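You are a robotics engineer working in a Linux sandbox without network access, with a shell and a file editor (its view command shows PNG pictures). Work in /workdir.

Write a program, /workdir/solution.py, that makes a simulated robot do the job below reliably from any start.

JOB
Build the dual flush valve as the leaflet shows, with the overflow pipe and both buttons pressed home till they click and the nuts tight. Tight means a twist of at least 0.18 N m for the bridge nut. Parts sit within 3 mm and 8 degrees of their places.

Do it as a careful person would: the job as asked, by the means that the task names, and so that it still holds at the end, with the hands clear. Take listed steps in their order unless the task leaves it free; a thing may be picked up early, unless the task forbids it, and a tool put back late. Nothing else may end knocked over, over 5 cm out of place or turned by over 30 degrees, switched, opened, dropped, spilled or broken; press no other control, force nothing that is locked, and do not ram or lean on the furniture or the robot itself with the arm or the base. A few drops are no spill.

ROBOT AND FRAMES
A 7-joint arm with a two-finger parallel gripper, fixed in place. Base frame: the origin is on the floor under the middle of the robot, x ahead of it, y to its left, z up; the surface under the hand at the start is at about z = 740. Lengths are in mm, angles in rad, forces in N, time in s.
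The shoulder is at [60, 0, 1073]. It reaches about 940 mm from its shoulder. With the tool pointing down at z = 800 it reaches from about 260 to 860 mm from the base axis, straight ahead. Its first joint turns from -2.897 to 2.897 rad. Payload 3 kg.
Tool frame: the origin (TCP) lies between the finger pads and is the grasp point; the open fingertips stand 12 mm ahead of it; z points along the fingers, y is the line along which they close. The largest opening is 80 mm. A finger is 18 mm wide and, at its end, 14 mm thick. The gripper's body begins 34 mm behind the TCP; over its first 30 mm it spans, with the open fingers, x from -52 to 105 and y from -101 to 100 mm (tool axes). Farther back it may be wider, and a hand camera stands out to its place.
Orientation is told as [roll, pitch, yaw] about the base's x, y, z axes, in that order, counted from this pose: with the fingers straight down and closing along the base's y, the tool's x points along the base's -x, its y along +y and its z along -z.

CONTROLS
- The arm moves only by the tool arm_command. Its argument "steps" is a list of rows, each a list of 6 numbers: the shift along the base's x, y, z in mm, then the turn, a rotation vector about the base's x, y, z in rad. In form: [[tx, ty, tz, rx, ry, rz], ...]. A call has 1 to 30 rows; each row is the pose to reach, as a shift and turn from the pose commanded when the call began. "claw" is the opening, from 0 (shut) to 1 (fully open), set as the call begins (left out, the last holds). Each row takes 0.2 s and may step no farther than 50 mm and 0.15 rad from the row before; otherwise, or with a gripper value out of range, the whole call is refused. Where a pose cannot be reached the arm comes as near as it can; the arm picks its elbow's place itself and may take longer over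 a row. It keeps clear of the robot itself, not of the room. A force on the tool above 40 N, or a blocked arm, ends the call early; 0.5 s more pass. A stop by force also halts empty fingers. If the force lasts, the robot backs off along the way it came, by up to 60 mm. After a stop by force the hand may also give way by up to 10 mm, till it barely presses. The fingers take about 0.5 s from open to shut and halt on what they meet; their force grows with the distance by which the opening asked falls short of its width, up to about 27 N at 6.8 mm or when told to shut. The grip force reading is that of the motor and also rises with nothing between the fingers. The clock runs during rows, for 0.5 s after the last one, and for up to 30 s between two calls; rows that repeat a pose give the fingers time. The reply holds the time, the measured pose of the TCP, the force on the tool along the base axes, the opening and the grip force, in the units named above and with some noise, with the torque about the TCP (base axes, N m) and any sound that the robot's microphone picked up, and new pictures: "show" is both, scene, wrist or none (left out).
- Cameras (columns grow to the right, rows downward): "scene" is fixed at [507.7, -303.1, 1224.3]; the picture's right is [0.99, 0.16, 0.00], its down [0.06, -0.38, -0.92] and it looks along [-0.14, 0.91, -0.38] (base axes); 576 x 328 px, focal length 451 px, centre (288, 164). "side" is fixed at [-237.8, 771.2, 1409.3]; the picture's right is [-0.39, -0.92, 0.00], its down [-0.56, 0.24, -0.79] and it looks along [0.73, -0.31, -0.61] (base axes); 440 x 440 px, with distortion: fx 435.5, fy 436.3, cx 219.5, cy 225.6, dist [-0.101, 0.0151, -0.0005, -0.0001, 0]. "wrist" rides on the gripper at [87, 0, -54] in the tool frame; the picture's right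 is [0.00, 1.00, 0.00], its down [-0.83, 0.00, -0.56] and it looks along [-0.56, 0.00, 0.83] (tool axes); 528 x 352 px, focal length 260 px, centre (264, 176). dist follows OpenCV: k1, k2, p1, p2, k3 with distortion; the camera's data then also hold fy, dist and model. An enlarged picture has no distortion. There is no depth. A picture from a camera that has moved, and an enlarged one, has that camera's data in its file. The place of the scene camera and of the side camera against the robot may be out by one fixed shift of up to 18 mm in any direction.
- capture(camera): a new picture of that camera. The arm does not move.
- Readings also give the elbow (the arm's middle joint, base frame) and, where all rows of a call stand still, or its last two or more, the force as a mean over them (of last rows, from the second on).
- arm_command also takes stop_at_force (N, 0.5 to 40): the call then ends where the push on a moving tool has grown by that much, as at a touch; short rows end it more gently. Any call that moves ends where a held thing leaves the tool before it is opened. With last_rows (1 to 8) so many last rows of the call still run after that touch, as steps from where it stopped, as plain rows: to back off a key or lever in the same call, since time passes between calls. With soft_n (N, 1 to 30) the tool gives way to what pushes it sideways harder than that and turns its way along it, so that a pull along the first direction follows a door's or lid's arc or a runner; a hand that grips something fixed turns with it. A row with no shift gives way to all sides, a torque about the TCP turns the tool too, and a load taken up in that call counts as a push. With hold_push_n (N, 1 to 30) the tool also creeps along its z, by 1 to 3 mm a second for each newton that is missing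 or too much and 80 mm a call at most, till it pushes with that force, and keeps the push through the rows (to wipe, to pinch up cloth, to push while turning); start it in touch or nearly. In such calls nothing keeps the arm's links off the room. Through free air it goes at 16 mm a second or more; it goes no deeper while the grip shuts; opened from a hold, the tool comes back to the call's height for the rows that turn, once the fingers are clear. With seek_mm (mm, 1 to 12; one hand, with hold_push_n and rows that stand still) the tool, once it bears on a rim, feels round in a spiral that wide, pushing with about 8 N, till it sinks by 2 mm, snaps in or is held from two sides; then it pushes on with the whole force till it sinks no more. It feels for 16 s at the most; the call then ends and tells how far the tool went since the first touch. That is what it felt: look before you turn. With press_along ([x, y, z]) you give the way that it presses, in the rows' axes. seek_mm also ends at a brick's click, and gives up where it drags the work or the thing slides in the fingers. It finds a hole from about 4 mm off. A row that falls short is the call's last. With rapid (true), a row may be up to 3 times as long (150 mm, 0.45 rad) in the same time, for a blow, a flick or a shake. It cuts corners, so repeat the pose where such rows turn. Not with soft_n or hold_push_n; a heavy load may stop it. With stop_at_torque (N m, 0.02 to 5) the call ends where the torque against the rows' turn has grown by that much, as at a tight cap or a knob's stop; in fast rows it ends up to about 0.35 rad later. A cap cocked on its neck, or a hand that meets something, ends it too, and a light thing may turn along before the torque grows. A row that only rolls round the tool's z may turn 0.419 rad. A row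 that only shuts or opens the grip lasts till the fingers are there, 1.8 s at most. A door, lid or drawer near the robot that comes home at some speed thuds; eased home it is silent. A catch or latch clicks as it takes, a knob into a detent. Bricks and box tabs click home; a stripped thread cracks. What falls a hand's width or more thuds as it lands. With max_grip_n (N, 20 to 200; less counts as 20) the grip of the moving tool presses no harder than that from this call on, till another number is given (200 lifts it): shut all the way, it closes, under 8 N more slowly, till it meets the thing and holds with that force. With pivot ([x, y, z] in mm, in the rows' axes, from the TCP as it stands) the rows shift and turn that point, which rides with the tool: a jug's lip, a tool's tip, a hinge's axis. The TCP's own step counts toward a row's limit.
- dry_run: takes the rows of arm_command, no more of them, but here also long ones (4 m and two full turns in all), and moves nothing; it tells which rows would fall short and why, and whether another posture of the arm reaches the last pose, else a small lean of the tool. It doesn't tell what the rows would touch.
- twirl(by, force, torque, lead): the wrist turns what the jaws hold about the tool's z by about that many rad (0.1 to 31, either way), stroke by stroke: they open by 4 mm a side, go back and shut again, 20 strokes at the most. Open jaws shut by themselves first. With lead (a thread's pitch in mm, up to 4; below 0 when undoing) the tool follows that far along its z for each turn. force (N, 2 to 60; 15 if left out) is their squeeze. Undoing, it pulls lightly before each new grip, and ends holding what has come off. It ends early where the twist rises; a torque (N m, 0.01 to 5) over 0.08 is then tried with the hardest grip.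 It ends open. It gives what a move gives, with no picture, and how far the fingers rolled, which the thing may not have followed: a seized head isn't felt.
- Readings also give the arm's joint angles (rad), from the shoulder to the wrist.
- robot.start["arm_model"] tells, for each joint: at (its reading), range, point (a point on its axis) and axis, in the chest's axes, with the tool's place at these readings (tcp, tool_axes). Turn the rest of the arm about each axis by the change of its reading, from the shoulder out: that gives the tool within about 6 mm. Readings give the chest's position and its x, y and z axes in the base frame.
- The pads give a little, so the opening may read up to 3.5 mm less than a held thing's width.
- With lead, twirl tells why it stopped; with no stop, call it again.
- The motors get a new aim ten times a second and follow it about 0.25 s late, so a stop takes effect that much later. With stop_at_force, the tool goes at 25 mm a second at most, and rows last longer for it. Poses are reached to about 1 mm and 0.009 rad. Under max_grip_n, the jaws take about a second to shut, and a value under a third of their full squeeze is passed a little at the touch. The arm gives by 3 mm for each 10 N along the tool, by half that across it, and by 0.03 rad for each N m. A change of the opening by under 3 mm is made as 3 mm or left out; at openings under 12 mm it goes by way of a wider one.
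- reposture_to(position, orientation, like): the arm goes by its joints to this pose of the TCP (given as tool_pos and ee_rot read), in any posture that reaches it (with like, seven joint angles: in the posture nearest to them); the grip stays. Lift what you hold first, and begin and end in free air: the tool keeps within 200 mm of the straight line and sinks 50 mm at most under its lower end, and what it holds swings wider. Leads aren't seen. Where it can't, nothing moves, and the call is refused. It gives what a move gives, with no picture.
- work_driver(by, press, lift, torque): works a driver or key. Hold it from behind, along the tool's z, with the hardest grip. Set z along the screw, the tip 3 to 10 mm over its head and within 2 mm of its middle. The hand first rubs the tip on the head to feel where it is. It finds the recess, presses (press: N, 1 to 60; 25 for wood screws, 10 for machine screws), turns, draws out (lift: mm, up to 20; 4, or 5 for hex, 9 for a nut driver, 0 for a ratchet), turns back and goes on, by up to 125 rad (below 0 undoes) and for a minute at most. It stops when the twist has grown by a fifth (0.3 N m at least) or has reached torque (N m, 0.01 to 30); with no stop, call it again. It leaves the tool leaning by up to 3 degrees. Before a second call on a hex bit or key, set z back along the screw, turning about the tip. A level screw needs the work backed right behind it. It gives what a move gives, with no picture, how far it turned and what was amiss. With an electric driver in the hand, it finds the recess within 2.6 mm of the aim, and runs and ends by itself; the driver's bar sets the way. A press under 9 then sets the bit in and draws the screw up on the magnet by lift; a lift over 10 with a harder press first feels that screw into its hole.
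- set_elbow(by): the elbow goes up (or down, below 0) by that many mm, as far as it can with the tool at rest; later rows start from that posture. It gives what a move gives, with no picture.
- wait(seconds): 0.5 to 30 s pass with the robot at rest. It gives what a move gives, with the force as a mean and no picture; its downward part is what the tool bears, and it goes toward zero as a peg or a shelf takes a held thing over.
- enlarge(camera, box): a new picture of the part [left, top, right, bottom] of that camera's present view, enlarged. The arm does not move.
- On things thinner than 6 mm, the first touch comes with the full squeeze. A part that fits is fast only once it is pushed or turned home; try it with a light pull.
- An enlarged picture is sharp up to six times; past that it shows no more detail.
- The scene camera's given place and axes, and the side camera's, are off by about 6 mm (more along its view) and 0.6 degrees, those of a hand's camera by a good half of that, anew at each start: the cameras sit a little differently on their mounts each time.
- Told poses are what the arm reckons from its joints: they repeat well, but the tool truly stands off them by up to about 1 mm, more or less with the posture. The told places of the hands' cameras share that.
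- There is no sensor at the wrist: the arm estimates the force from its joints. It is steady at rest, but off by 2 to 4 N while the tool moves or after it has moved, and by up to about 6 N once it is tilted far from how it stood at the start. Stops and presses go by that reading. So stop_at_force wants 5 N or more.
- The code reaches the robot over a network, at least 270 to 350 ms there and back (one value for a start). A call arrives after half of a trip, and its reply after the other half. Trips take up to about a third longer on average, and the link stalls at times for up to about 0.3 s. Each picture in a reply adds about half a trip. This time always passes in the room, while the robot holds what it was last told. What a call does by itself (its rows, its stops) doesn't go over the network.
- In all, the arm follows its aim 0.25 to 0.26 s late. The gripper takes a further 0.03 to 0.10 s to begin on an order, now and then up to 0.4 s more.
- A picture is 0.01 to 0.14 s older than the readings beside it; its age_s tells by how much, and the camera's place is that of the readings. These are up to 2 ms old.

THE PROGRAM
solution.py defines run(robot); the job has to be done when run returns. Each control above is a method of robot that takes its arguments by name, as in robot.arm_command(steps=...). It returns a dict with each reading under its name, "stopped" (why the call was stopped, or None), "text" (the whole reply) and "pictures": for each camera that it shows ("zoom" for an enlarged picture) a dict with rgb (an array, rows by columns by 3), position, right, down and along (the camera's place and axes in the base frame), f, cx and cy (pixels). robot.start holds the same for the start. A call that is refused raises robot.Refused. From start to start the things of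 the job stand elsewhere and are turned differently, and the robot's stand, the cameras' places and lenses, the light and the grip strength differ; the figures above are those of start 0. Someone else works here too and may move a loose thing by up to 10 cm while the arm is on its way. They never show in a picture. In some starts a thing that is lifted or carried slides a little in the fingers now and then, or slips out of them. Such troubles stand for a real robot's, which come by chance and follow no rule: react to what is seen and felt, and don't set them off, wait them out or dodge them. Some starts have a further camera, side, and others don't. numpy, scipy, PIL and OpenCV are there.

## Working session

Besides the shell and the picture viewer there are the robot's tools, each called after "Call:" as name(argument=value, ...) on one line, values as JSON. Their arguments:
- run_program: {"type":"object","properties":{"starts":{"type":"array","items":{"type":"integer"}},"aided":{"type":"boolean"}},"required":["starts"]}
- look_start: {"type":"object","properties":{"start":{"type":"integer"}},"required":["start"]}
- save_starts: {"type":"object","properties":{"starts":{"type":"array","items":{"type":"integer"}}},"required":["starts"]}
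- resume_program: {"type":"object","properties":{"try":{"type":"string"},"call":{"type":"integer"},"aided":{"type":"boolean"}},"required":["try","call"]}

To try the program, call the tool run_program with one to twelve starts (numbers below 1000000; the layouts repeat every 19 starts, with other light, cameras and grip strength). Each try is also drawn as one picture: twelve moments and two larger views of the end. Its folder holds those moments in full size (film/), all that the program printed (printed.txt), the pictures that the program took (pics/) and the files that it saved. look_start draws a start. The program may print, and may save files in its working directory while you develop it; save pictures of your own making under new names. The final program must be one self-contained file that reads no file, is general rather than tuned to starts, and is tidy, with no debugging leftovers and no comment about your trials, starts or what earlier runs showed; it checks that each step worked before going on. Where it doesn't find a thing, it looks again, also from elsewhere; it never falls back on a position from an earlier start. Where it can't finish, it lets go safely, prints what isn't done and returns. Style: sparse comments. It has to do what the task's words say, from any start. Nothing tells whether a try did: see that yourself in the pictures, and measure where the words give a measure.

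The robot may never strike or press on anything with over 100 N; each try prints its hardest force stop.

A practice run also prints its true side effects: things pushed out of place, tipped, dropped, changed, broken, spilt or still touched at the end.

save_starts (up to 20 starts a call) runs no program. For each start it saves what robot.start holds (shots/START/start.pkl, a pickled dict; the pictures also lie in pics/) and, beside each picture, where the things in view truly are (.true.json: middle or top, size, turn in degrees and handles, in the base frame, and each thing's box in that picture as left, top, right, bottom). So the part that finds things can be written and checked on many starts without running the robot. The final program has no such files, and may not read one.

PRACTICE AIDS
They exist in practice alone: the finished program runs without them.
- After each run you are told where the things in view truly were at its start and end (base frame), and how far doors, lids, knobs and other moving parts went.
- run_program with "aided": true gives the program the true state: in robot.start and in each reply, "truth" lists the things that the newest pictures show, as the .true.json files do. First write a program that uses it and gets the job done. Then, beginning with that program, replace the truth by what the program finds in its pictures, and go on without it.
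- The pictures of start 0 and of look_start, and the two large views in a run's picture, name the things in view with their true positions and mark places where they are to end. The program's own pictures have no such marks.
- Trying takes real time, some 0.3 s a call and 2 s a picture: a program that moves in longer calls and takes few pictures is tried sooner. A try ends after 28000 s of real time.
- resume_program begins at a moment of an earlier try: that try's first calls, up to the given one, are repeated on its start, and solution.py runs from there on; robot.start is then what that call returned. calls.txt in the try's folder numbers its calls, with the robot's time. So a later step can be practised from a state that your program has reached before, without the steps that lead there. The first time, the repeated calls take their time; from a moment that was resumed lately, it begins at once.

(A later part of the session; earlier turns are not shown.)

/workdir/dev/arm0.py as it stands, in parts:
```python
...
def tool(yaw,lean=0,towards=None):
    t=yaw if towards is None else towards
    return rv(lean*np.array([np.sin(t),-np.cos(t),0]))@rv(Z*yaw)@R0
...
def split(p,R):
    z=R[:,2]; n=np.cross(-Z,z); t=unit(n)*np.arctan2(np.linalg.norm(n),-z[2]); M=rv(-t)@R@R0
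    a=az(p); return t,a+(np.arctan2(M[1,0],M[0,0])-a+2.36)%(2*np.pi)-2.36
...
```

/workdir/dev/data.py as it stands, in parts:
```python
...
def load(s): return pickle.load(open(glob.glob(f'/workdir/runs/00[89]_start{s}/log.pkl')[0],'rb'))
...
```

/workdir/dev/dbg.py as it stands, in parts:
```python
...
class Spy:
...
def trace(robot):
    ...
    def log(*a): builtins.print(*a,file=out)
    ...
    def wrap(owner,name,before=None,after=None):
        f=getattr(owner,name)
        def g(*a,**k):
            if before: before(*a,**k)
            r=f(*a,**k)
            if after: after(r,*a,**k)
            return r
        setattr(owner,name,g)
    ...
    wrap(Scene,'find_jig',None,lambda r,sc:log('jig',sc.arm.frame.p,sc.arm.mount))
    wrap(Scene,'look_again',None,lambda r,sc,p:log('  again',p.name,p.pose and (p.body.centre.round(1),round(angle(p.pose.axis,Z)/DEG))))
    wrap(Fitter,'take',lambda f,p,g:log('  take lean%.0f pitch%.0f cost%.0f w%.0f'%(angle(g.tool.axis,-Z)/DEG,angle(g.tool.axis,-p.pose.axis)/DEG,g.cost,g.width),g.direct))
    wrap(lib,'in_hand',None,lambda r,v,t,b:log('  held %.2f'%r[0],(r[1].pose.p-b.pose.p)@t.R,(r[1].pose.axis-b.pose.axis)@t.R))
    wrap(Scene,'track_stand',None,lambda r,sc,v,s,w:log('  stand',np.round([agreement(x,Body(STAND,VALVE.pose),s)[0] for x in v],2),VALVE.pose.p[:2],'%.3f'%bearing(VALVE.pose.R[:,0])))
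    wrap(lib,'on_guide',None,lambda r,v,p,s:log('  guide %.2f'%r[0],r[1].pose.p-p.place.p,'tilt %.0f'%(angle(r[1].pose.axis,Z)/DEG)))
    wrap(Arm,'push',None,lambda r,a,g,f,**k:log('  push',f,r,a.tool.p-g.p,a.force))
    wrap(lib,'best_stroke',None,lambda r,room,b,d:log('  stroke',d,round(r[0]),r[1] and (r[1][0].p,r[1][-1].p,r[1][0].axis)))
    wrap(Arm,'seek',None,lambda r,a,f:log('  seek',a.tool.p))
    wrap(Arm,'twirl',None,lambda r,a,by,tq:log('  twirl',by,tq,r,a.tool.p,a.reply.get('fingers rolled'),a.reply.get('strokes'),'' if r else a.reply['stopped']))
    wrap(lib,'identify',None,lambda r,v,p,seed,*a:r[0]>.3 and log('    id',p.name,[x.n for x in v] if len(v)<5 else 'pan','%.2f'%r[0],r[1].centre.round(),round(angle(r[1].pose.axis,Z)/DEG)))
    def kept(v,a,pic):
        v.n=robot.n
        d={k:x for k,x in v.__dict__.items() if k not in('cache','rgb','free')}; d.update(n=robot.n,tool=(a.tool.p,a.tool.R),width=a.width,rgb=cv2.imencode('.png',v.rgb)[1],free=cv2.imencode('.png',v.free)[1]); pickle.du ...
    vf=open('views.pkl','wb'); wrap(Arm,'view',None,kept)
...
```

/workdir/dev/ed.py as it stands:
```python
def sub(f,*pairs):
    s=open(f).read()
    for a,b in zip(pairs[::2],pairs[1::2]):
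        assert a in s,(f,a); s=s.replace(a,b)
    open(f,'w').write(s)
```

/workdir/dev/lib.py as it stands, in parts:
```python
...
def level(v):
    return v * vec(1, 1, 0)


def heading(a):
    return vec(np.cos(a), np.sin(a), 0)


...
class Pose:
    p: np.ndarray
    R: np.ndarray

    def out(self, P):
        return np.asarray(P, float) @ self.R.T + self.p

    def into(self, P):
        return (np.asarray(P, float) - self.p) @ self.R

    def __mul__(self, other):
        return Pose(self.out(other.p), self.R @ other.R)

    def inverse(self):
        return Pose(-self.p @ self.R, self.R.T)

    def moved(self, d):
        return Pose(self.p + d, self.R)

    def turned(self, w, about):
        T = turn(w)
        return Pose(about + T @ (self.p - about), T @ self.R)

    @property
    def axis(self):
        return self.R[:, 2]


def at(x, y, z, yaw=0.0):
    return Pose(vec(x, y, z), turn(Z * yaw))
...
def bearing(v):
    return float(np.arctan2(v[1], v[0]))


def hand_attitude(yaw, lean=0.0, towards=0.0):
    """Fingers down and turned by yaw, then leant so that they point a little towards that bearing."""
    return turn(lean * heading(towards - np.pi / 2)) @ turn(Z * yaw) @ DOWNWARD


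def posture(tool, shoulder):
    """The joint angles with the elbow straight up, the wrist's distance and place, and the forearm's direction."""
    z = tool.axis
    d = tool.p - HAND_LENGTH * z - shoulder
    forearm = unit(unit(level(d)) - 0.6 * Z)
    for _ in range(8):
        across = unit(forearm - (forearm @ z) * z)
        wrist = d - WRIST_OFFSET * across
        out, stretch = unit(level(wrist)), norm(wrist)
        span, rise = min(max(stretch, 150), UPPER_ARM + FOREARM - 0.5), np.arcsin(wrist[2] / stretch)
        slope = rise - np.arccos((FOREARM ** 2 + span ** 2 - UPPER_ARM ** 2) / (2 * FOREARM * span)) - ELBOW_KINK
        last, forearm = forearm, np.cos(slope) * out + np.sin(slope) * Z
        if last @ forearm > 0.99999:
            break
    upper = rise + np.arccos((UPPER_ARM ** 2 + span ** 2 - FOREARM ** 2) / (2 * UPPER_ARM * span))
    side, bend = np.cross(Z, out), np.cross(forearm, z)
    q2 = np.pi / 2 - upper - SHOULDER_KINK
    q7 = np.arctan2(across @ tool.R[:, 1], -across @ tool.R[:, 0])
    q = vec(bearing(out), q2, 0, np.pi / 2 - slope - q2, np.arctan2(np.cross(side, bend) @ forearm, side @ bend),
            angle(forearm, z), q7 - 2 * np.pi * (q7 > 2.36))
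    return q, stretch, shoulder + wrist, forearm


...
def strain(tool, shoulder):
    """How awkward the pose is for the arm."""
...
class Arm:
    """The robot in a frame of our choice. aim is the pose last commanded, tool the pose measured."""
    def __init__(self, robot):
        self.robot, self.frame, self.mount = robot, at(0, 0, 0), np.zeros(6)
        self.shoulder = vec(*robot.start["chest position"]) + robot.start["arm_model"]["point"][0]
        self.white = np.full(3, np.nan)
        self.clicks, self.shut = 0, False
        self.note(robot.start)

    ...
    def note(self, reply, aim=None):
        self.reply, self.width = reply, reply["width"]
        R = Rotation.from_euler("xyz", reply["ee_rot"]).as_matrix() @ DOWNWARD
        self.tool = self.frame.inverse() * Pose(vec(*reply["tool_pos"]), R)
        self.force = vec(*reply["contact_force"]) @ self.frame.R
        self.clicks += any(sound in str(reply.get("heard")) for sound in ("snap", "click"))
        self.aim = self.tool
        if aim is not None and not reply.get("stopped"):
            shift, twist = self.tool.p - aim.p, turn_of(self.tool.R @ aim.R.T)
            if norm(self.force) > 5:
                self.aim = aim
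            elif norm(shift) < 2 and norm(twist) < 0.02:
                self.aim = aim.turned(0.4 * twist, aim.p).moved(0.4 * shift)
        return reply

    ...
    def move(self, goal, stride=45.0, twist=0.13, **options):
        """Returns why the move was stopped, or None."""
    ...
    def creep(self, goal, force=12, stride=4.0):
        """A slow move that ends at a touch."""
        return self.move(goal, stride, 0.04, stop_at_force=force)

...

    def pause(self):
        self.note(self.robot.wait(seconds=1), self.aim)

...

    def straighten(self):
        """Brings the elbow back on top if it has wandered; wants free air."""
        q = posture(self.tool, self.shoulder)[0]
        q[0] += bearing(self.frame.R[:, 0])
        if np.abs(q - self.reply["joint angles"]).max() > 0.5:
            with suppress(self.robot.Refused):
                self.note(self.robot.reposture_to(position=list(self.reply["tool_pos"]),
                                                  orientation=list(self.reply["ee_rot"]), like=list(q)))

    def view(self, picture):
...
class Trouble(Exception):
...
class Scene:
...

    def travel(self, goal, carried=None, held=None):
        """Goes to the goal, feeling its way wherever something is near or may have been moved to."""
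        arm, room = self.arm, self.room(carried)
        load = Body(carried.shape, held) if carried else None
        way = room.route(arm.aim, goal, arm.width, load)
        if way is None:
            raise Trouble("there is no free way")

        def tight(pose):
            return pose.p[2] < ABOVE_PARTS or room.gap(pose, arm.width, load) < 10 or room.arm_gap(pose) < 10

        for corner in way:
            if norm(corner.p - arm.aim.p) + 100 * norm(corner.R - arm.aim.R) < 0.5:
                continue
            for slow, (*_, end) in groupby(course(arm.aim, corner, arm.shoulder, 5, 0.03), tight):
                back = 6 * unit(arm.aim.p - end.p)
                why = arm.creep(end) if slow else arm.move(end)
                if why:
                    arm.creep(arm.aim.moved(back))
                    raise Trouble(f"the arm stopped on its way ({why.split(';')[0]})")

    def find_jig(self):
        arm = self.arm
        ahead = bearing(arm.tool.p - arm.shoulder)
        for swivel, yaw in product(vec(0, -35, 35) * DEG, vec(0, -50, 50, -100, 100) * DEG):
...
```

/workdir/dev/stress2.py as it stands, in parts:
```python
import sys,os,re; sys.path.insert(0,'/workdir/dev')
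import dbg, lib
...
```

View /workdir/runs/037_start210/film.png

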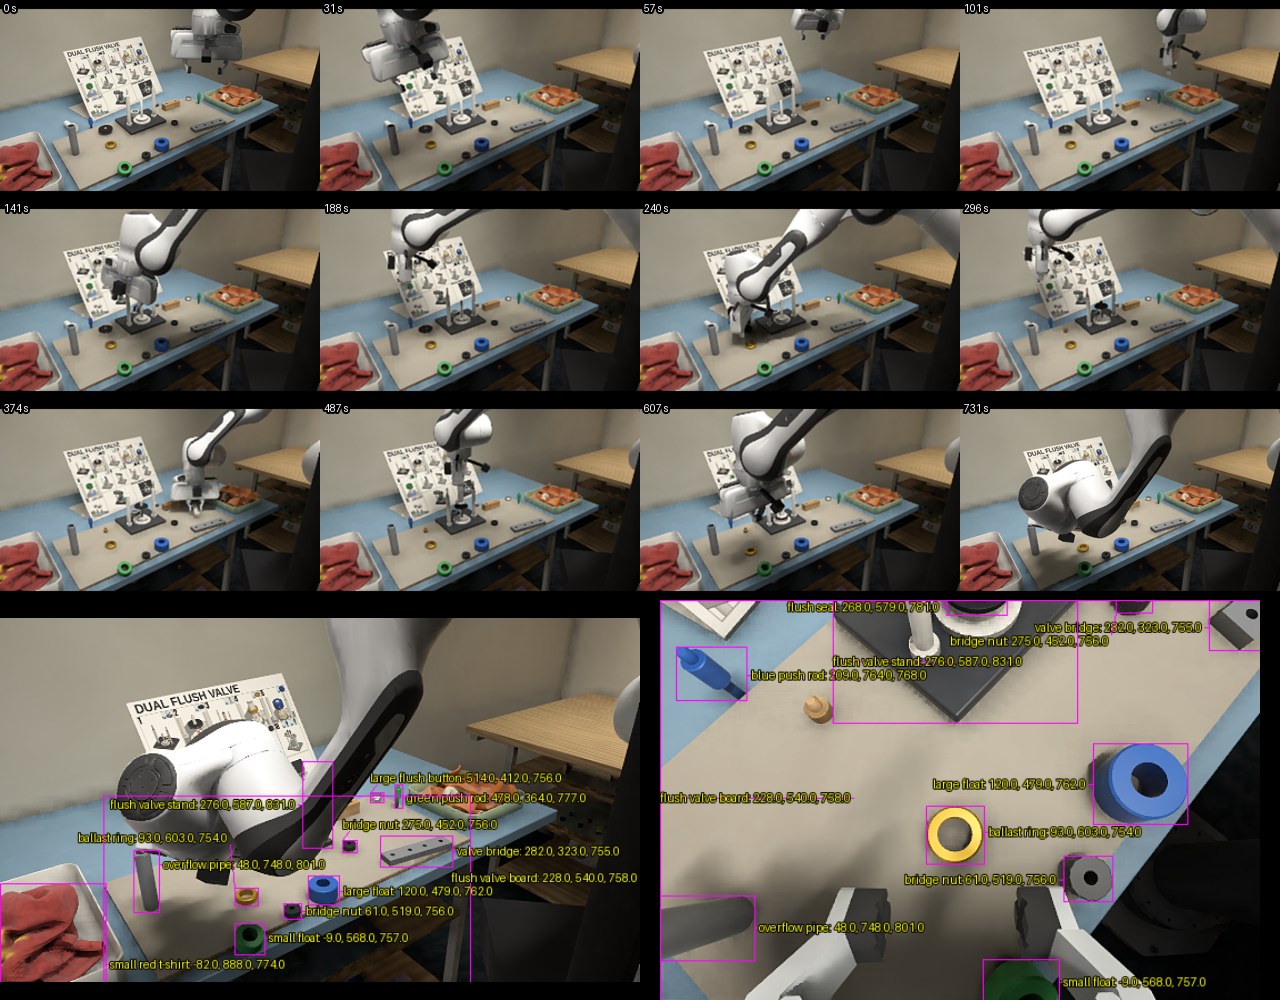

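```bash
cd /workdir/dev; cat > exp_block.py <<'E'
import sys; sys.path.insert(0,'/workdir/dev')
from lib import *
np.set_printoptions(precision=2, suppress=True, linewidth=200)
def run(robot):
    print(robot.start['text'][:300])
    r=dict(robot.wait(seconds=0.5)); r['arm_model']={'point':[[60.,0,0]]}
    class R:
        start=r; Refused=robot.Refused
        def __getattr__(s,n): return getattr(robot,n)
    arm=Arm(R())
    def show(tag):
        print(tag,'stopped',arm.reply['stopped'],'\n   p',arm.tool.p,'axis',arm.tool.axis,'x',arm.tool.R[:,0],'\n   q',np.array(arm.reply['joint angles']),'elbow',arm.reply['elbow'],'\n   model',posture(arm.tool,arm.shoulder)[0],'strain',strain(arm.tool,arm.shoulder))
    show('start')
    for d in (Z,-Z,X,-X,Y,-Y):
        print(d,robot.dry_run(steps=[list(20*d)+[0,0,0]])['text'][:250])
    arm.creep(arm.aim.moved(20*Z)); show('creep up')
    arm.move(arm.aim.moved(20*Z)); show('move up')
    q=posture(arm.tool,arm.shoulder)[0]
    try:
        arm.note(robot.reposture_to(position=list(arm.reply['tool_pos']),orientation=list(arm.reply['ee_rot']),like=list(q))); show('reposture')
    except robot.Refused as e: print('refused',e)
    try:
        arm.note(robot.set_elbow(by=100)); show('elbow')
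    except robot.Refused as e: print('refused',e)
    arm.move(arm.aim.moved(40*Z)); show('move up')
E
cp exp_block.py ../solution.py
```

```text
(no output)
```

Call:
resume_program(try="037_start210", call=339)

```text
start 210: the program ran to its end; ended at 702 s after 12 calls; force stops 0; side effects: none; picture: runs/038_start210/film.png
truly, at the start (base frame, mm): flush seal middle [190.0, 699.0, 761.0], turned -45.0 degrees; lift tube middle [201.0, 848.0, 756.0], turned 130.0 degrees; ballast ring middle [104.0, 650.0, 754.0], turned -76.0 degrees; large float middle [120.0, 479.0, 762.0], turned 74.0 degrees; small float middle [-9.0, 568.0, 757.0], turned -157.0 degrees; valve bridge middle [281.0, 322.0, 755.0], turned 126.0 degrees; green push rod middle [478.0, 363.0, 777.0], turned 139.0 degrees; blue push rod middle [209.0, 764.0, 768.0], turned -52.0 degrees; overflow pipe middle [48.0, 748.0, 801.0], turned -45.0 degrees; bridge nut middle [275.0, 452.0, 756.0], turned 158.0 degrees; small flush button middle [436.0, 551.0, 751.0], turned -35.0 degrees; bridge nut middle [61.0, 519.0, 756.0], turned -120.0 degrees; large flush button middle [514.0, 412.0, 756.0], turned -131.0 degrees; flush valve board middle [228.0, 540.0, 758.0], turned -45.0 degrees; flush valve stand middle [276.0, 587.0, 831.0], turned -45.0 degrees
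truly, at the end (base frame, mm): flush seal middle [268.0, 579.0, 781.0], turned 33.0 degrees; lift tube middle [268.0, 579.0, 824.0], turned -43.0 degrees; ballast ring middle [93.0, 603.0, 754.0], turned -70.0 degrees; large float middle [120.0, 479.0, 762.0], turned 74.0 degrees; small float middle [-9.0, 568.0, 757.0], turned -157.0 degrees; valve bridge middle [282.0, 323.0, 755.0], turned 126.0 degrees; green push rod middle [478.0, 364.0, 777.0], turned 139.0 degrees; blue push rod middle [209.0, 764.0, 768.0], turned -52.0 degrees; overflow pipe middle [48.0, 748.0, 801.0], turned -45.0 degrees; bridge nut middle [275.0, 452.0, 756.0], turned 158.0 degrees; small flush button middle [436.0, 551.0, 751.0], turned -35.0 degrees; bridge nut middle [61.0, 519.0, 756.0], turned -120.0 degrees; large flush button middle [514.0, 412.0, 756.0], turned -131.0 degrees; flush valve board middle [228.0, 540.0, 758.0], turned -45.0 degrees; flush valve stand middle [276.0, 587.0, 831.0], turned -45.0 degrees; small red t-shirt middle [-82.0, 888.0, 774.0], its own corners (two of the hem, then the upper outer ends) [[-52.0, 873.0, 753.0], [-65.0, 896.0, 745.0], [-63.0, 990.0, 745.0], [-134.0, 798.0, 746.0]], the middle of its top edge [-125.0, 907.0, 746.0], 21% lying open
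t: 688.5
tool_pos: [55.2, 603.9, 853.9]
ee_rot: [0.0, 0.791, 3.1]
contact_force: [-0.6, -1.0, -0.9]
ft_torque: [0.15, 0.08, 0.18]
width: 44.8
finger_force: 0.1
joint angles: [-1.028, -0.642, 2.752, 1.859, -0.646, 1.002, -0.883]
elbow: [-41.9, 231.0, 1280.0]
joints allow a turn about the tool's z of:
start stopped None 
   p [ 55.2 603.9 853.9] axis [ 0.71 -0.03 -0.7 ] x [ 0.7  -0.03  0.71] 
   q [-1.03 -0.64  2.75  1.86 -0.65  1.   -0.88] elbow [-41.9, 231.0, 1280.0] 
   model [ 1.77  0.61  0.    1.84 -0.87  1.13 -0.76] strain 4.88034340824857
[0. 0. 1.] every row is in reach
[-0. -0. -1.] every row is in reach
[1. 0. 0.] every row is in reach
[-1. -0. -0.] every row is in reach
[0. 1. 0.] every row is in reach
[-0. -1. -0.] every row is in reach
creep up stopped stopped in row 1: the arm was blocked (arm near the robot's body); the commanded pose is now the measured one 
   p [ 55.2 603.9 853.8] axis [ 0.71 -0.03 -0.7 ] x [ 0.7  -0.03  0.71] 
   q [-1.03 -0.64  2.75  1.86 -0.65  1.   -0.88] elbow [-41.9, 231.0, 1280.0] 
   model [ 1.77  0.61  0.    1.83 -0.87  1.13 -0.76] strain 4.880405436129308
move up stopped stopped in row 1: the arm was blocked (arm near the robot's body); the commanded pose is now the measured one 
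   p [ 55.2 603.9 853.8] axis [ 0.71 -0.03 -0.7 ] x [ 0.7  -0.03  0.71] 
   q [-1.03 -0.64  2.75  1.86 -0.65  1.   -0.88] elbow [-41.9, 231.0, 1280.0] 
   model [ 1.77  0.61  0.    1.83 -0.87  1.13 -0.76] strain 4.880405436129308
reposture stopped None 
   p [ 55.5 604.4 853.7] axis [ 0.71 -0.03 -0.71] x [ 0.71 -0.03  0.71] 
   q [ 1.74  0.61  0.04  1.83 -0.89  1.14 -0.76] elbow [17.0, 244.0, 1284.9] 
   model [ 1.77  0.61  0.    1.83 -0.87  1.12 -0.76] strain 4.865669521507702
elbow stopped None 
   p [ 55.7 604.4 853.7] axis [ 0.71 -0.03 -0.71] x [ 0.71 -0.03  0.71] 
   q [ 1.73  0.61  0.04  1.83 -0.89  1.14 -0.76] elbow [17.0, 244.0, 1284.9] 
   model [ 1.77  0.61  0.    1.83 -0.87  1.12 -0.76] strain 4.866963782846481
move up stopped None 
   p [ 55.5 604.  893.1] axis [ 0.71 -0.03 -0.71] x [ 0.71 -0.03  0.71] 
   q [ 1.72  0.53  0.05  1.85 -0.87  1.18 -0.8 ] elbow [20.1, 227.9, 1303.1] 
   model [ 1.77  0.53  0.    1.85 -0.84  1.16 -0.81] strain 4.850554962484809
```

```bash
cd /workdir; cp dev/lib.py solution.py; grep -n wait runs/037_start212/calls.txt | head; n=$(grep -n wait runs/037_start212/calls.txt | head -1 | cut -d: -f1); sed -n "$((n-22)),$((n+6))p" runs/037_start212/calls.txt | paste - - -; ls runs/037_start212/pics | grep png | tr '\n' ' ' | cut -c1-2500; grep -c enlarge runs/037_start212/calls.txt; grep enlarge runs/037_start212/calls.txt | head -$(( $(head -$n runs/037_start212/calls.txt | grep -c enlarge) )) | wc -l
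```

```text
140:140 230.2 s wait
207:207 315.7 s wait
259:259 390.6 s wait
315:315 468.9 s wait
338:338 507.5 s wait
433:433 637.7 s wait
478:478 707.3 s wait
528:528 782.1 s wait
568:568 846.7 s wait
627:627 1146.7 s wait
118 205.9 s arm_command	119 207.1 s arm_command	120 208.8 s arm_command
121 210.0 s arm_command	122 211.1 s arm_command	123 211.4 s enlarge
124 211.9 s enlarge	125 213.9 s arm_command	126 215.0 s arm_command
127 216.0 s arm_command	128 217.0 s arm_command	129 218.1 s arm_command
130 219.1 s arm_command	131 220.1 s arm_command	132 221.1 s arm_command
133 222.2 s arm_command	134 223.2 s arm_command	135 224.2 s arm_command
136 225.3 s arm_command	137 226.3 s arm_command	138 227.3 s arm_command
139 228.4 s arm_command	140 230.2 s wait	141 232.0 s arm_command
142 234.9 s arm_command	143 236.4 s arm_command	144 237.8 s arm_command
145 238.8 s arm_command	146 239.2 s enlarge	
000_scene.png 000_side.png 000_wrist.png 002_zoom.png 005_zoom.png 007_zoom.png 010_zoom.png 012_zoom.png 015_zoom.png 017_zoom.png 021_zoom.png 022_zoom.png 023_zoom.png 024_zoom.png 025_zoom.png 029_zoom.png 030_zoom.png 031_zoom.png 032_zoom.png 033_zoom.png 039_zoom.png 040_zoom.png 041_zoom.png 042_zoom.png 043_zoom.png 049_zoom.png 050_zoom.png 051_zoom.png 052_zoom.png 053_zoom.png 059_zoom.png 060_zoom.png 061_zoom.png 063_zoom.png 064_zoom.png 070_zoom.png 071_zoom.png 072_zoom.png 073_zoom.png 074_zoom.png 079_zoom.png 082_zoom.png 087_zoom.png 092_zoom.png 099_zoom.png 103_zoom.png 108_zoom.png 111_zoom.png 116_zoom.png 118_zoom.png 123_zoom.png 127_zoom.png 134_zoom.png 139_zoom.png 146_zoom.png 147_zoom.png 171_zoom.png 172_zoom.png 175_zoom.png 176_zoom.png 179_zoom.png 182_zoom.png 188_zoom.png 192_zoom.png 198_zoom.png 199_zoom.png 244_zoom.png 245_zoom.png 248_zoom.png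 249_zoom.png 253_zoom.png 256_zoom.png 261_zoom.png 266_zoom.png 271_zoom.png 272_zoom.png 273_zoom.png 299_zoom.png 300_zoom.png 303_zoom.png 304_zoom.png 307_zoom.png 311_zoom.png 317_zoom.png 321_zoom.png 328_zoom.png 329_zoom.png 330_zoom.png 359_zoom.png 360_zoom.png 362_zoom.png 363_zoom.png 367_zoom.png 370_zoom.png 375_zoom.png 382_zoom.png 383_zoom.png 385_zoom.png 386_zoom.png 387_zoom.png 390_zoom.png 391_zoom.png 392_zoom.png 393_zoom.png 394_zoom.png 397_zoom.png 398_zoom.png 399_zoom.png 400_zoom.png 401_zoom.png 405_zoom.png 406_zoom.png 407_zoom.png 408_zoom.png 409_zoom.png 413_zoom.png 415_zoom.png 416_zoom.png 417_zoom.png 418_zoom.png 422_zoom.png 423_zoom.png 424_zoom.png 425_zoom.png 426_zoom.png 429_zoom.png 431_zoom.png 435_zoom.png 439_zoom.png 445_zoom.png 449_zoom.png 455_zoom.png 456_zoom.png 457_zoom.png 483_zoom.png 484_zoom.png 486_zoom.png 487_zoom.png 490_zoom.png 494_zoom.png 499_zoom.png 504_zoom.png 508_zoom.png 509_zoom.png 531_zoom.png 532_zoom.png 534_zoom.png 535_zoom.png 538_zoom.png 541_zoom.png 546_zoom.png 551_zoom.png 556_zoom.png 557_zoom.png 582_zoom.png 583_zoom.png 587_zoom.png 588_zoom.png 591_zoom.png 593_zoom.png 598_zoom.png 602_zoom.png 607_zoom.png 608_zoom.png 622_zoom.png 623_zoom.png 626_zoom.png 627_zoom.png 631_zoom.png 644_zoom.png 645_zoom.png 649_zoom.png 650_zoom.png 653_zoom.png 656_zoom.png 662_zoom.png 666_zoom.png 672_zoom.png 673_zoom.png 685_zoom.png 686_zoom.png 690_zoom.png 691_zoom.png 697_zoom.png 712_zoom.png 713_zoom.png 716_zoom.png 717_zoom.png 720_zoom.png 724_zoom.png 729_zoom.png 733_zoom.png 73
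229
53
```

```bash
cd /workdir; R=runs/037_start212; sed -n 316,345p $R/calls.txt | paste - - -; python - <<'E'
import cv2,json,numpy as np,glob
R='/workdir/runs/037_start212'
calls=[l.split() for l in open(R+'/calls.txt')]
en=[int(c[0]) for c in calls if c[3]=='enlarge']
pics=sorted(glob.glob(R+'/pics/*_zoom.png'),key=lambda f:int(f.split('/')[-1].split('_')[0]))
sel=[(n,f) for n,f in zip(en,pics) if 322<n<345]
print(sel)
ims=[cv2.resize(cv2.imread(f),(528,352)) for n,f in sel][-4:]
for n,f in sel: print(n,json.load(open(f[:-3]+'json')))
while len(ims)<4: ims.append(ims[0]*0)
cv2.imwrite('/workdir/v1.png',np.vstack([np.hstack(ims[:2]),np.hstack(ims[2:])]))
E
```

```text
316 470.2 s arm_command	317 473.0 s arm_command	318 474.3 s arm_command
319 475.6 s arm_command	320 476.6 s arm_command	321 476.9 s enlarge
322 477.4 s enlarge	323 480.4 s arm_command	324 480.8 s enlarge
325 481.3 s enlarge	326 486.1 s arm_command	327 487.3 s arm_command
328 488.4 s arm_command	329 488.7 s enlarge	330 491.9 s arm_command
331 492.2 s enlarge	332 494.4 s arm_command	333 496.5 s arm_command
334 497.7 s arm_command	335 501.5 s arm_command	336 501.8 s enlarge
337 505.7 s arm_command	338 507.5 s wait	339 510.3 s arm_command
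340 513.6 s arm_command	341 515.2 s arm_command	342 517.2 s arm_command
343 517.5 s enlarge	344 518.0 s enlarge	345 518.5 s enlarge
[(324, '/workdir/runs/037_start212/pics/362_zoom.png'), (325, '/workdir/runs/037_start212/pics/363_zoom.png'), (329, '/workdir/runs/037_start212/pics/367_zoom.png'), (331, '/workdir/runs/037_start212/pics/370_zoom.png'), (336, '/workdir/runs/037_start212/pics/375_zoom.png'), (343, '/workdir/runs/037_start212/pics/382_zoom.png'), (344, '/workdir/runs/037_start212/pics/383_zoom.png')]
324 {'position': [419.1, 481.9, 1010.9], 'right': [-0.1922, 0.9813, 0.0037], 'down': [0.8132, 0.1571, 0.5604], 'along': [0.5494, 0.1107, -0.8282], 'f': 387.6, 'cx': 252.1, 'cy': 143.2, 'age_s': 0.102}
325 {'position': [419.2, 481.8, 1010.9], 'right': [-0.1929, 0.9812, 0.0038], 'down': [0.8131, 0.1576, 0.5604], 'along': [0.5493, 0.1111, -0.8282], 'f': 714.7, 'cx': 261.2, 'cy': 173.2, 'age_s': 0.093}
329 {'position': [437.7, 580.4, 956.0], 'right': [-0.9896, -0.1437, -0.0022], 'down': [-0.12, 0.8183, 0.5622], 'along': [-0.079, 0.5567, -0.827], 'f': 788.6, 'cx': 261.0, 'cy': 173.0, 'age_s': 0.098}
331 {'position': [299.6, 649.4, 956.8], 'right': [-0.473, 0.881, 0.0022], 'down': [0.7278, 0.3893, 0.5646], 'along': [0.4966, 0.2687, -0.8254], 'f': 788.6, 'cx': 261.0, 'cy': 176.0, 'age_s': 0.108}
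336 {'position': [377.5, 626.7, 858.7], 'right': [-0.9066, 0.4218, -0.0015], 'down': [0.3263, 0.7035, 0.6314], 'along': [0.2674, 0.572, -0.7754], 'f': 571.7, 'cx': 261.8, 'cy': 129.8, 'age_s': 0.108}
343 {'position': [281.6, 465.0, 1077.2], 'right': [-0.8664, 0.4991, -0.0137], 'down': [0.4497, 0.7921, 0.4127], 'along': [0.2168, 0.3514, -0.9108], 'f': 259.9, 'cx': 264.0, 'cy': 176.0, 'age_s': 0.102}
344 {'position': [281.7, 465.1, 1077.2], 'right': [-0.8665, 0.499, -0.0136], 'down': [0.4497, 0.7922, 0.4125], 'along': [0.2166, 0.3512, -0.9109], 'f': 519.8, 'cx': 528.0, 'cy': 352.0, 'age_s': 0.103}
```

View /workdir/v1.png

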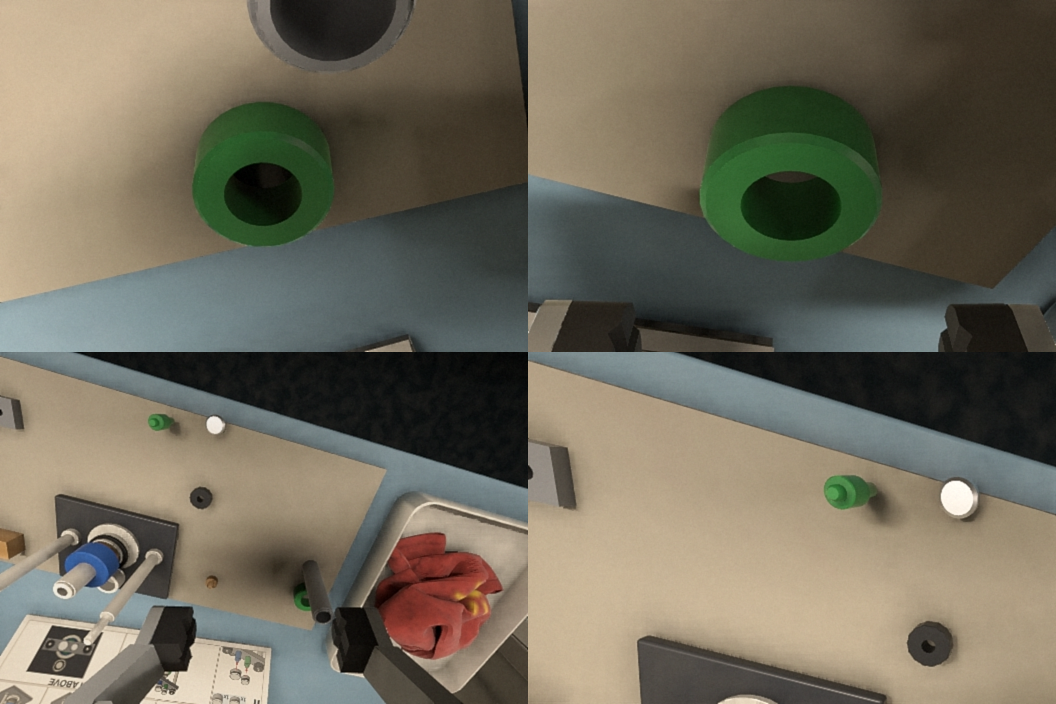

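```bash
cd /workdir/dev; python - <<'E'
from ed import sub
sub('p4_arm.py','''    def straighten(self):
        """Brings the elbow back on top if it has wandered; wants free air."""
        q = posture(self.tool, self.shoulder)[0]
        q[0] += bearing(self.frame.R[:, 0])
        if np.abs(q - self.reply["joint angles"]).max() > 0.5:
            with suppress(self.robot.Refused):
                self.note(self.robot.reposture_to(position=list(self.reply["tool_pos"]),
                                                  orientation=list(self.reply["ee_rot"]), like=list(q)))
''','''    def straighten(self, rise=0):
        """Brings the elbow back on top if it has wandered, and the tool up by that much; wants free air."""
        q = posture(self.tool.moved(rise * Z), self.shoulder)[0]
        q[0] += bearing(self.frame.R[:, 0])
        if rise or np.abs(q - self.reply["joint angles"]).max() > 0.5:
            with suppress(self.robot.Refused):
                self.note(self.robot.reposture_to(position=list(rise * Z + self.reply["tool_pos"]),
                                                  orientation=list(self.reply["ee_rot"]), like=list(q)))
''','''    def pause(self):''','''    @property
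    def twisted(self):
        """Whether the upper arm has rolled so far that the shoulder may flip over."""
        return abs(self.reply["joint angles"][2]) > 1

    def pause(self):''')
sub('p6_job.py','''    def travel(self, goal, carried=None, held=None):
        """Goes to the goal, feeling its way wherever something is near or may have been moved to."""
        arm, room = self.arm, self.room(carried)
''','''    def travel(self, goal, carried=None, held=None):
        """Goes to the goal, and sees to it that the arm stands there with its elbow on top."""
        arm, out = self.arm, bearing(goal.p - self.arm.shoulder)
        self.follow(goal, carried, held)
        if arm.twisted:
            self.follow(Pose(level(arm.shoulder) + 540 * heading(out) + 330 * Z, hand_attitude(out)), carried, held)
            arm.straighten()
            self.follow(goal, carried, held)

    def follow(self, goal, carried, held):
        """Follows a free way to the goal, feeling along wherever something is near or may have been moved to."""
        arm, room = self.arm, self.room(carried)
''','''                if why:
                    arm.creep(arm.aim.moved(back))
                    raise Trouble(f"the arm stopped on its way ({why.split(';')[0]})")
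''','''                if why:
                    arm.creep(arm.aim.moved(back))
                    if "robot's body" in why:
                        arm.straighten(120)
                    raise Trouble(f"the arm stopped on its way ({why.split(';')[0]})")
''')
sub('dbg.py',"""    wrap(Arm,'seek',""","""    def wander(r,sc,g,c,h):
        a=sc.arm; q=posture(a.tool,a.shoulder)[0]; q[0]+=bearing(a.frame.R[:,0]); j=np.array(a.reply['joint angles'])
        if abs(q-j).max()>.35: log('  wander #%d'%robot.n,j-q,'q2 %.2f'%j[1],a.tool.p.round(),'carry' if c else '')
    wrap(Scene,'follow',None,wander)
    wrap(Arm,'straighten',lambda a,*k:setattr(a,'n0',robot.n),lambda r,a,*k:robot.n>a.n0 and log('  straightened #%d'%robot.n,k,a.reply['joint angles'],a.tool.p.round()))
    wrap(Arm,'seek',""")
s=open('exp_block.py').read()
s=s[:s.index("    for d in (Z,-Z")]+"""    arm.creep(arm.aim.moved(6*Z)); show('creep')
    arm.straighten(120); show('straightened')
    arm.move(arm.aim.moved(40*Z)); show('move up')
"""
open('exp_block.py','w').write(s)
E
sh build.sh; awk 'length>120' lib.py; cp exp_block.py ../solution.py; cat drv.py
```

```text
import sys; sys.path.insert(0,'/workdir/dev')
import dbg, lib
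def run(robot):
    robot=dbg.Spy(robot); dbg.trace(robot); lib.run(robot)
```

Call:
resume_program(try="037_start210", call=339)

```text
start 210: the program ran to its end; ended at 698 s after 4 calls; force stops 0; side effects: none; picture: runs/039_start210/film.png
truly, at the start (base frame, mm): flush seal middle [190.0, 699.0, 761.0], turned -45.0 degrees; lift tube middle [201.0, 848.0, 756.0], turned 130.0 degrees; ballast ring middle [104.0, 650.0, 754.0], turned -76.0 degrees; large float middle [120.0, 479.0, 762.0], turned 74.0 degrees; small float middle [-9.0, 568.0, 757.0], turned -157.0 degrees; valve bridge middle [281.0, 322.0, 755.0], turned 126.0 degrees; green push rod middle [478.0, 363.0, 777.0], turned 139.0 degrees; blue push rod middle [209.0, 764.0, 768.0], turned -52.0 degrees; overflow pipe middle [48.0, 748.0, 801.0], turned -45.0 degrees; bridge nut middle [275.0, 452.0, 756.0], turned 158.0 degrees; small flush button middle [436.0, 551.0, 751.0], turned -35.0 degrees; bridge nut middle [61.0, 519.0, 756.0], turned -120.0 degrees; large flush button middle [514.0, 412.0, 756.0], turned -131.0 degrees; flush valve board middle [228.0, 540.0, 758.0], turned -45.0 degrees; flush valve stand middle [276.0, 587.0, 831.0], turned -45.0 degrees
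truly, at the end (base frame, mm): flush seal middle [268.0, 579.0, 781.0], turned 33.0 degrees; lift tube middle [268.0, 579.0, 824.0], turned -43.0 degrees; ballast ring middle [93.0, 603.0, 754.0], turned -70.0 degrees; large float middle [120.0, 479.0, 762.0], turned 74.0 degrees; small float middle [-9.0, 568.0, 757.0], turned -157.0 degrees; valve bridge middle [282.0, 323.0, 755.0], turned 126.0 degrees; green push rod middle [478.0, 364.0, 777.0], turned 139.0 degrees; blue push rod middle [209.0, 764.0, 768.0], turned -52.0 degrees; overflow pipe middle [48.0, 748.0, 801.0], turned -45.0 degrees; bridge nut middle [275.0, 452.0, 756.0], turned 158.0 degrees; small flush button middle [436.0, 551.0, 751.0], turned -35.0 degrees; bridge nut middle [61.0, 519.0, 756.0], turned -120.0 degrees; large flush button middle [514.0, 412.0, 756.0], turned -131.0 degrees; flush valve board middle [228.0, 540.0, 758.0], turned -45.0 degrees; flush valve stand middle [276.0, 587.0, 831.0], turned -45.0 degrees; small red t-shirt middle [-82.0, 888.0, 774.0], its own corners (two of the hem, then the upper outer ends) [[-52.0, 873.0, 753.0], [-65.0, 896.0, 745.0], [-63.0, 990.0, 745.0], [-134.0, 798.0, 746.0]], the middle of its top edge [-125.0, 907.0, 746.0], 21% lying open
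t: 688.5
tool_pos: [55.2, 603.9, 853.9]
ee_rot: [0.0, 0.791, 3.1]
contact_force: [-0.6, -1.0, -0.9]
ft_torque: [0.15, 0.08, 0.18]
width: 44.8
finger_force: 0.1
joint angles: [-1.028, -0.642, 2.752, 1.859, -0.646, 1.002, -0.883]
elbow: [-41.9, 231.0, 1280.0]
joints allow a turn about the tool's z of:
start stopped None 
   p [ 55.2 603.9 853.9] axis [ 0.71 -0.03 -0.7 ] x [ 0.7  -0.03  0.71] 
   q [-1.03 -0.64  2.75  1.86 -0.65  1.   -0.88] elbow [-41.9, 231.0, 1280.0] 
   model [ 1.77  0.61  0.    1.84 -0.87  1.13 -0.76] strain 4.88034340824857
creep stopped stopped in row 2: the arm was blocked (arm near the robot's body); the commanded pose is now the measured one 
   p [ 55.2 604.  853.8] axis [ 0.71 -0.03 -0.7 ] x [ 0.7  -0.03  0.71] 
   q [-1.03 -0.64  2.75  1.86 -0.65  1.   -0.88] elbow [-43.1, 231.2, 1280.0] 
   model [ 1.77  0.61  0.    1.83 -0.87  1.13 -0.76] strain 4.880461292875345
straightened stopped None 
   p [ 55.2 604.2 973.5] axis [ 0.71 -0.03 -0.7 ] x [ 0.7  -0.03  0.71] 
   q [ 1.74  0.41  0.05  1.84 -0.82  1.28 -0.91] elbow [21.9, 196.0, 1331.0] 
   model [ 1.79  0.4   0.    1.84 -0.8   1.27 -0.92] strain 4.847895087893738
move up stopped None 
   p [  54.8  603.8 1013.6] axis [ 0.71 -0.03 -0.7 ] x [ 0.7  -0.03  0.71] 
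   q [ 1.74  0.35  0.06  1.81 -0.8   1.34 -0.96] elbow [23.9, 181.9, 1342.0] 
   model [ 1.79  0.35  0.    1.82 -0.78  1.33 -0.97] strain 4.857090538194743
```

```bash
cd /workdir; cp dev/lib.py solution.py; R=runs/037_start210; sed -n 285,340p $R/calls.txt | paste - - - -; python - <<'E'
import cv2,json,numpy as np,glob
R='/workdir/runs/037_start210'
calls=[l.split() for l in open(R+'/calls.txt')]
en=[int(c[0]) for c in calls if c[3]=='enlarge']
pics=sorted(glob.glob(R+'/pics/*_zoom.png'),key=lambda f:int(f.split('/')[-1].split('_')[0]))
sel=list(zip(en,pics))[-9:]
ims=[cv2.resize(cv2.imread(f),(528,352)) for n,f in sel]
for n,f in sel: j=json.load(open(f[:-3]+'json')); print(n,j['position'],j['along'],j['f'])
cv2.imwrite('/workdir/v1.png',np.vstack([np.hstack(ims[k:k+3]) for k in (0,3,6)]))
E
```

```text
285 525.1 s arm_command	286 526.5 s arm_command	287 526.9 s enlarge	288 527.4 s enlarge
289 530.6 s arm_command	290 531.6 s arm_command	291 532.7 s arm_command	292 533.0 s enlarge
293 533.5 s enlarge	294 537.7 s arm_command	295 539.0 s arm_command	296 539.4 s enlarge
297 542.4 s arm_command	298 543.5 s arm_command	299 543.8 s enlarge	300 575.5 s arm_command
301 578.1 s arm_command	302 579.3 s arm_command	303 583.1 s arm_command	304 587.3 s arm_command
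305 588.9 s arm_command	306 590.4 s arm_command	307 591.8 s arm_command	308 593.3 s arm_command
309 596.8 s arm_command	310 600.5 s arm_command	311 601.7 s arm_command	312 603.1 s arm_command
313 603.5 s enlarge	314 606.5 s arm_command	315 606.9 s enlarge	316 638.3 s arm_command
317 641.2 s arm_command	318 642.3 s arm_command	319 646.2 s arm_command	320 647.2 s arm_command
321 651.4 s arm_command	322 653.0 s arm_command	323 654.5 s arm_command	324 655.9 s arm_command
325 657.3 s arm_command	326 660.8 s arm_command	327 664.5 s arm_command	328 665.6 s arm_command
329 667.0 s arm_command	330 668.0 s arm_command	331 669.0 s arm_command	332 669.3 s enlarge
333 672.4 s arm_command	334 673.4 s arm_command	335 673.7 s enlarge	336 679.8 s arm_command
337 685.3 s arm_command	338 686.5 s arm_command	339 688.5 s arm_command	340 689.5 s arm_command
288 [302.6, 448.5, 1022.4] [-0.147, 0.5418, -0.8275] 586.4
292 [157.5, 500.8, 1022.6] [0.4603, 0.3202, -0.828] 408.4
293 [157.5, 500.8, 1022.6] [0.4604, 0.3202, -0.8279] 586.4
296 [173.4, 535.4, 953.5] [-0.2896, 0.4801, -0.828] 847.0
299 [19.8, 545.7, 953.4] [0.3521, 0.4384, -0.8269] 847.0
313 [141.9, 521.8, 953.3] [-0.3154, 0.4603, -0.8298] 847.0
315 [-12.0, 522.7, 953.4] [0.3296, 0.4552, -0.8271] 847.0
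332 [165.4, 484.4, 954.5] [-0.2919, 0.4766, -0.8292] 847.0
335 [11.0, 493.4, 954.9] [0.3491, 0.438, -0.8284] 847.0
```

View /workdir/v1.png

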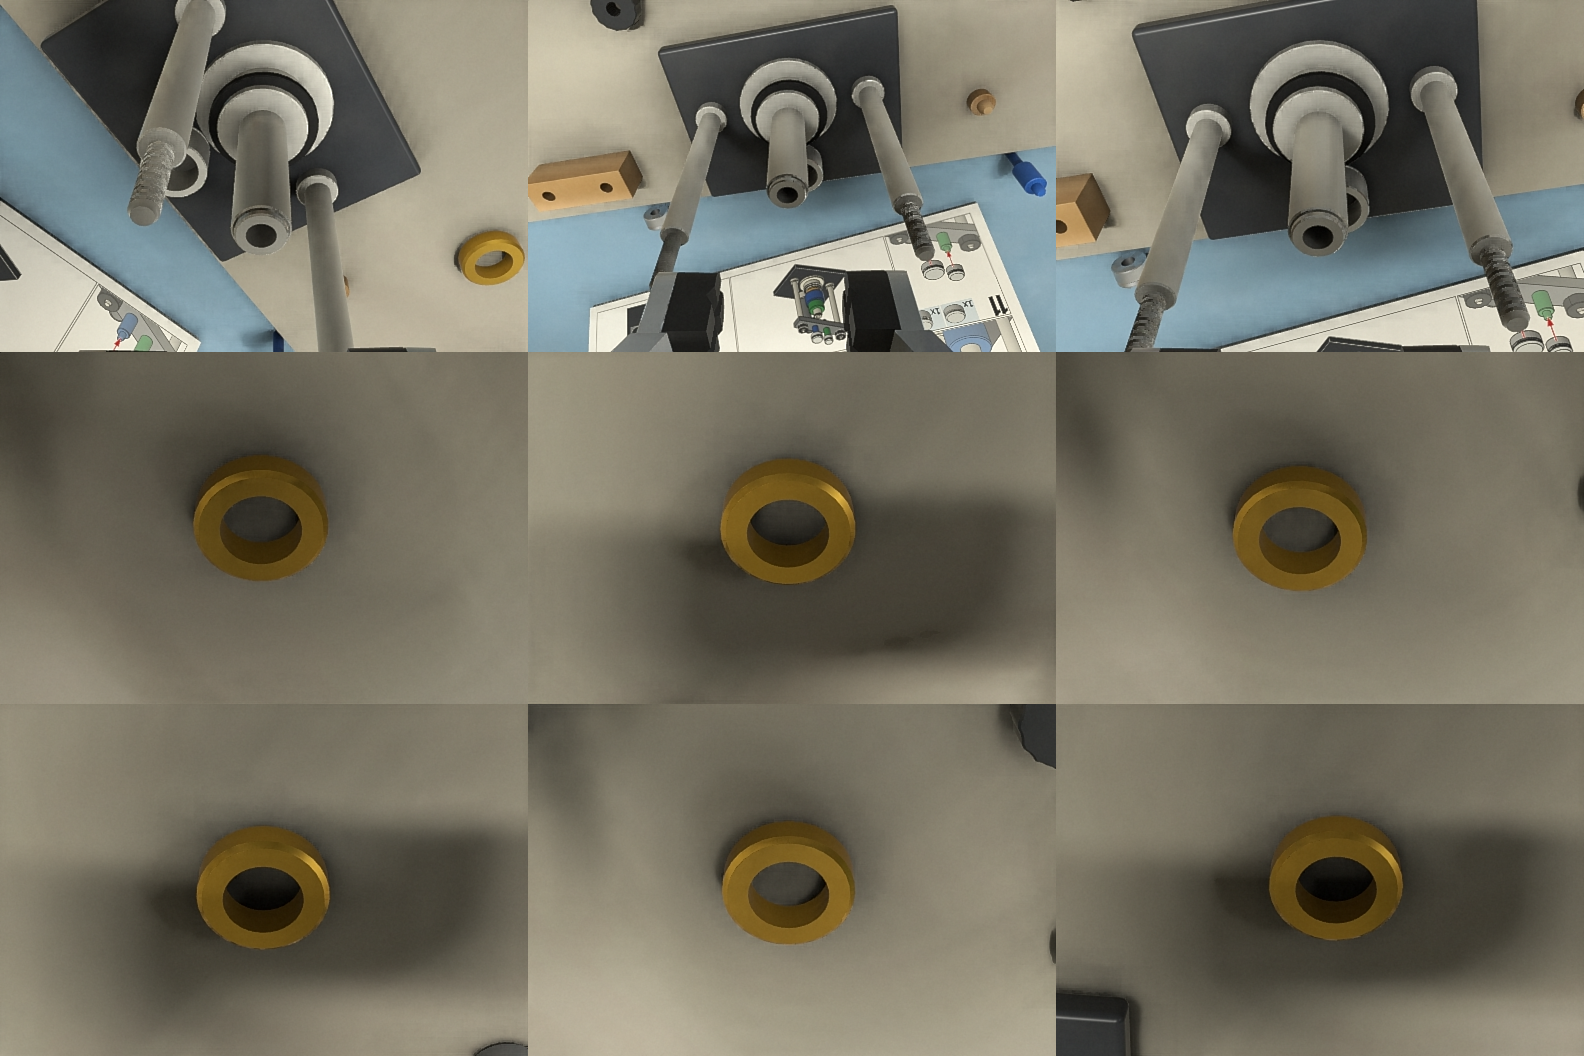

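```bash
cd /workdir; cmp dev/lib.py solution.py && echo same
```

```text
same
```

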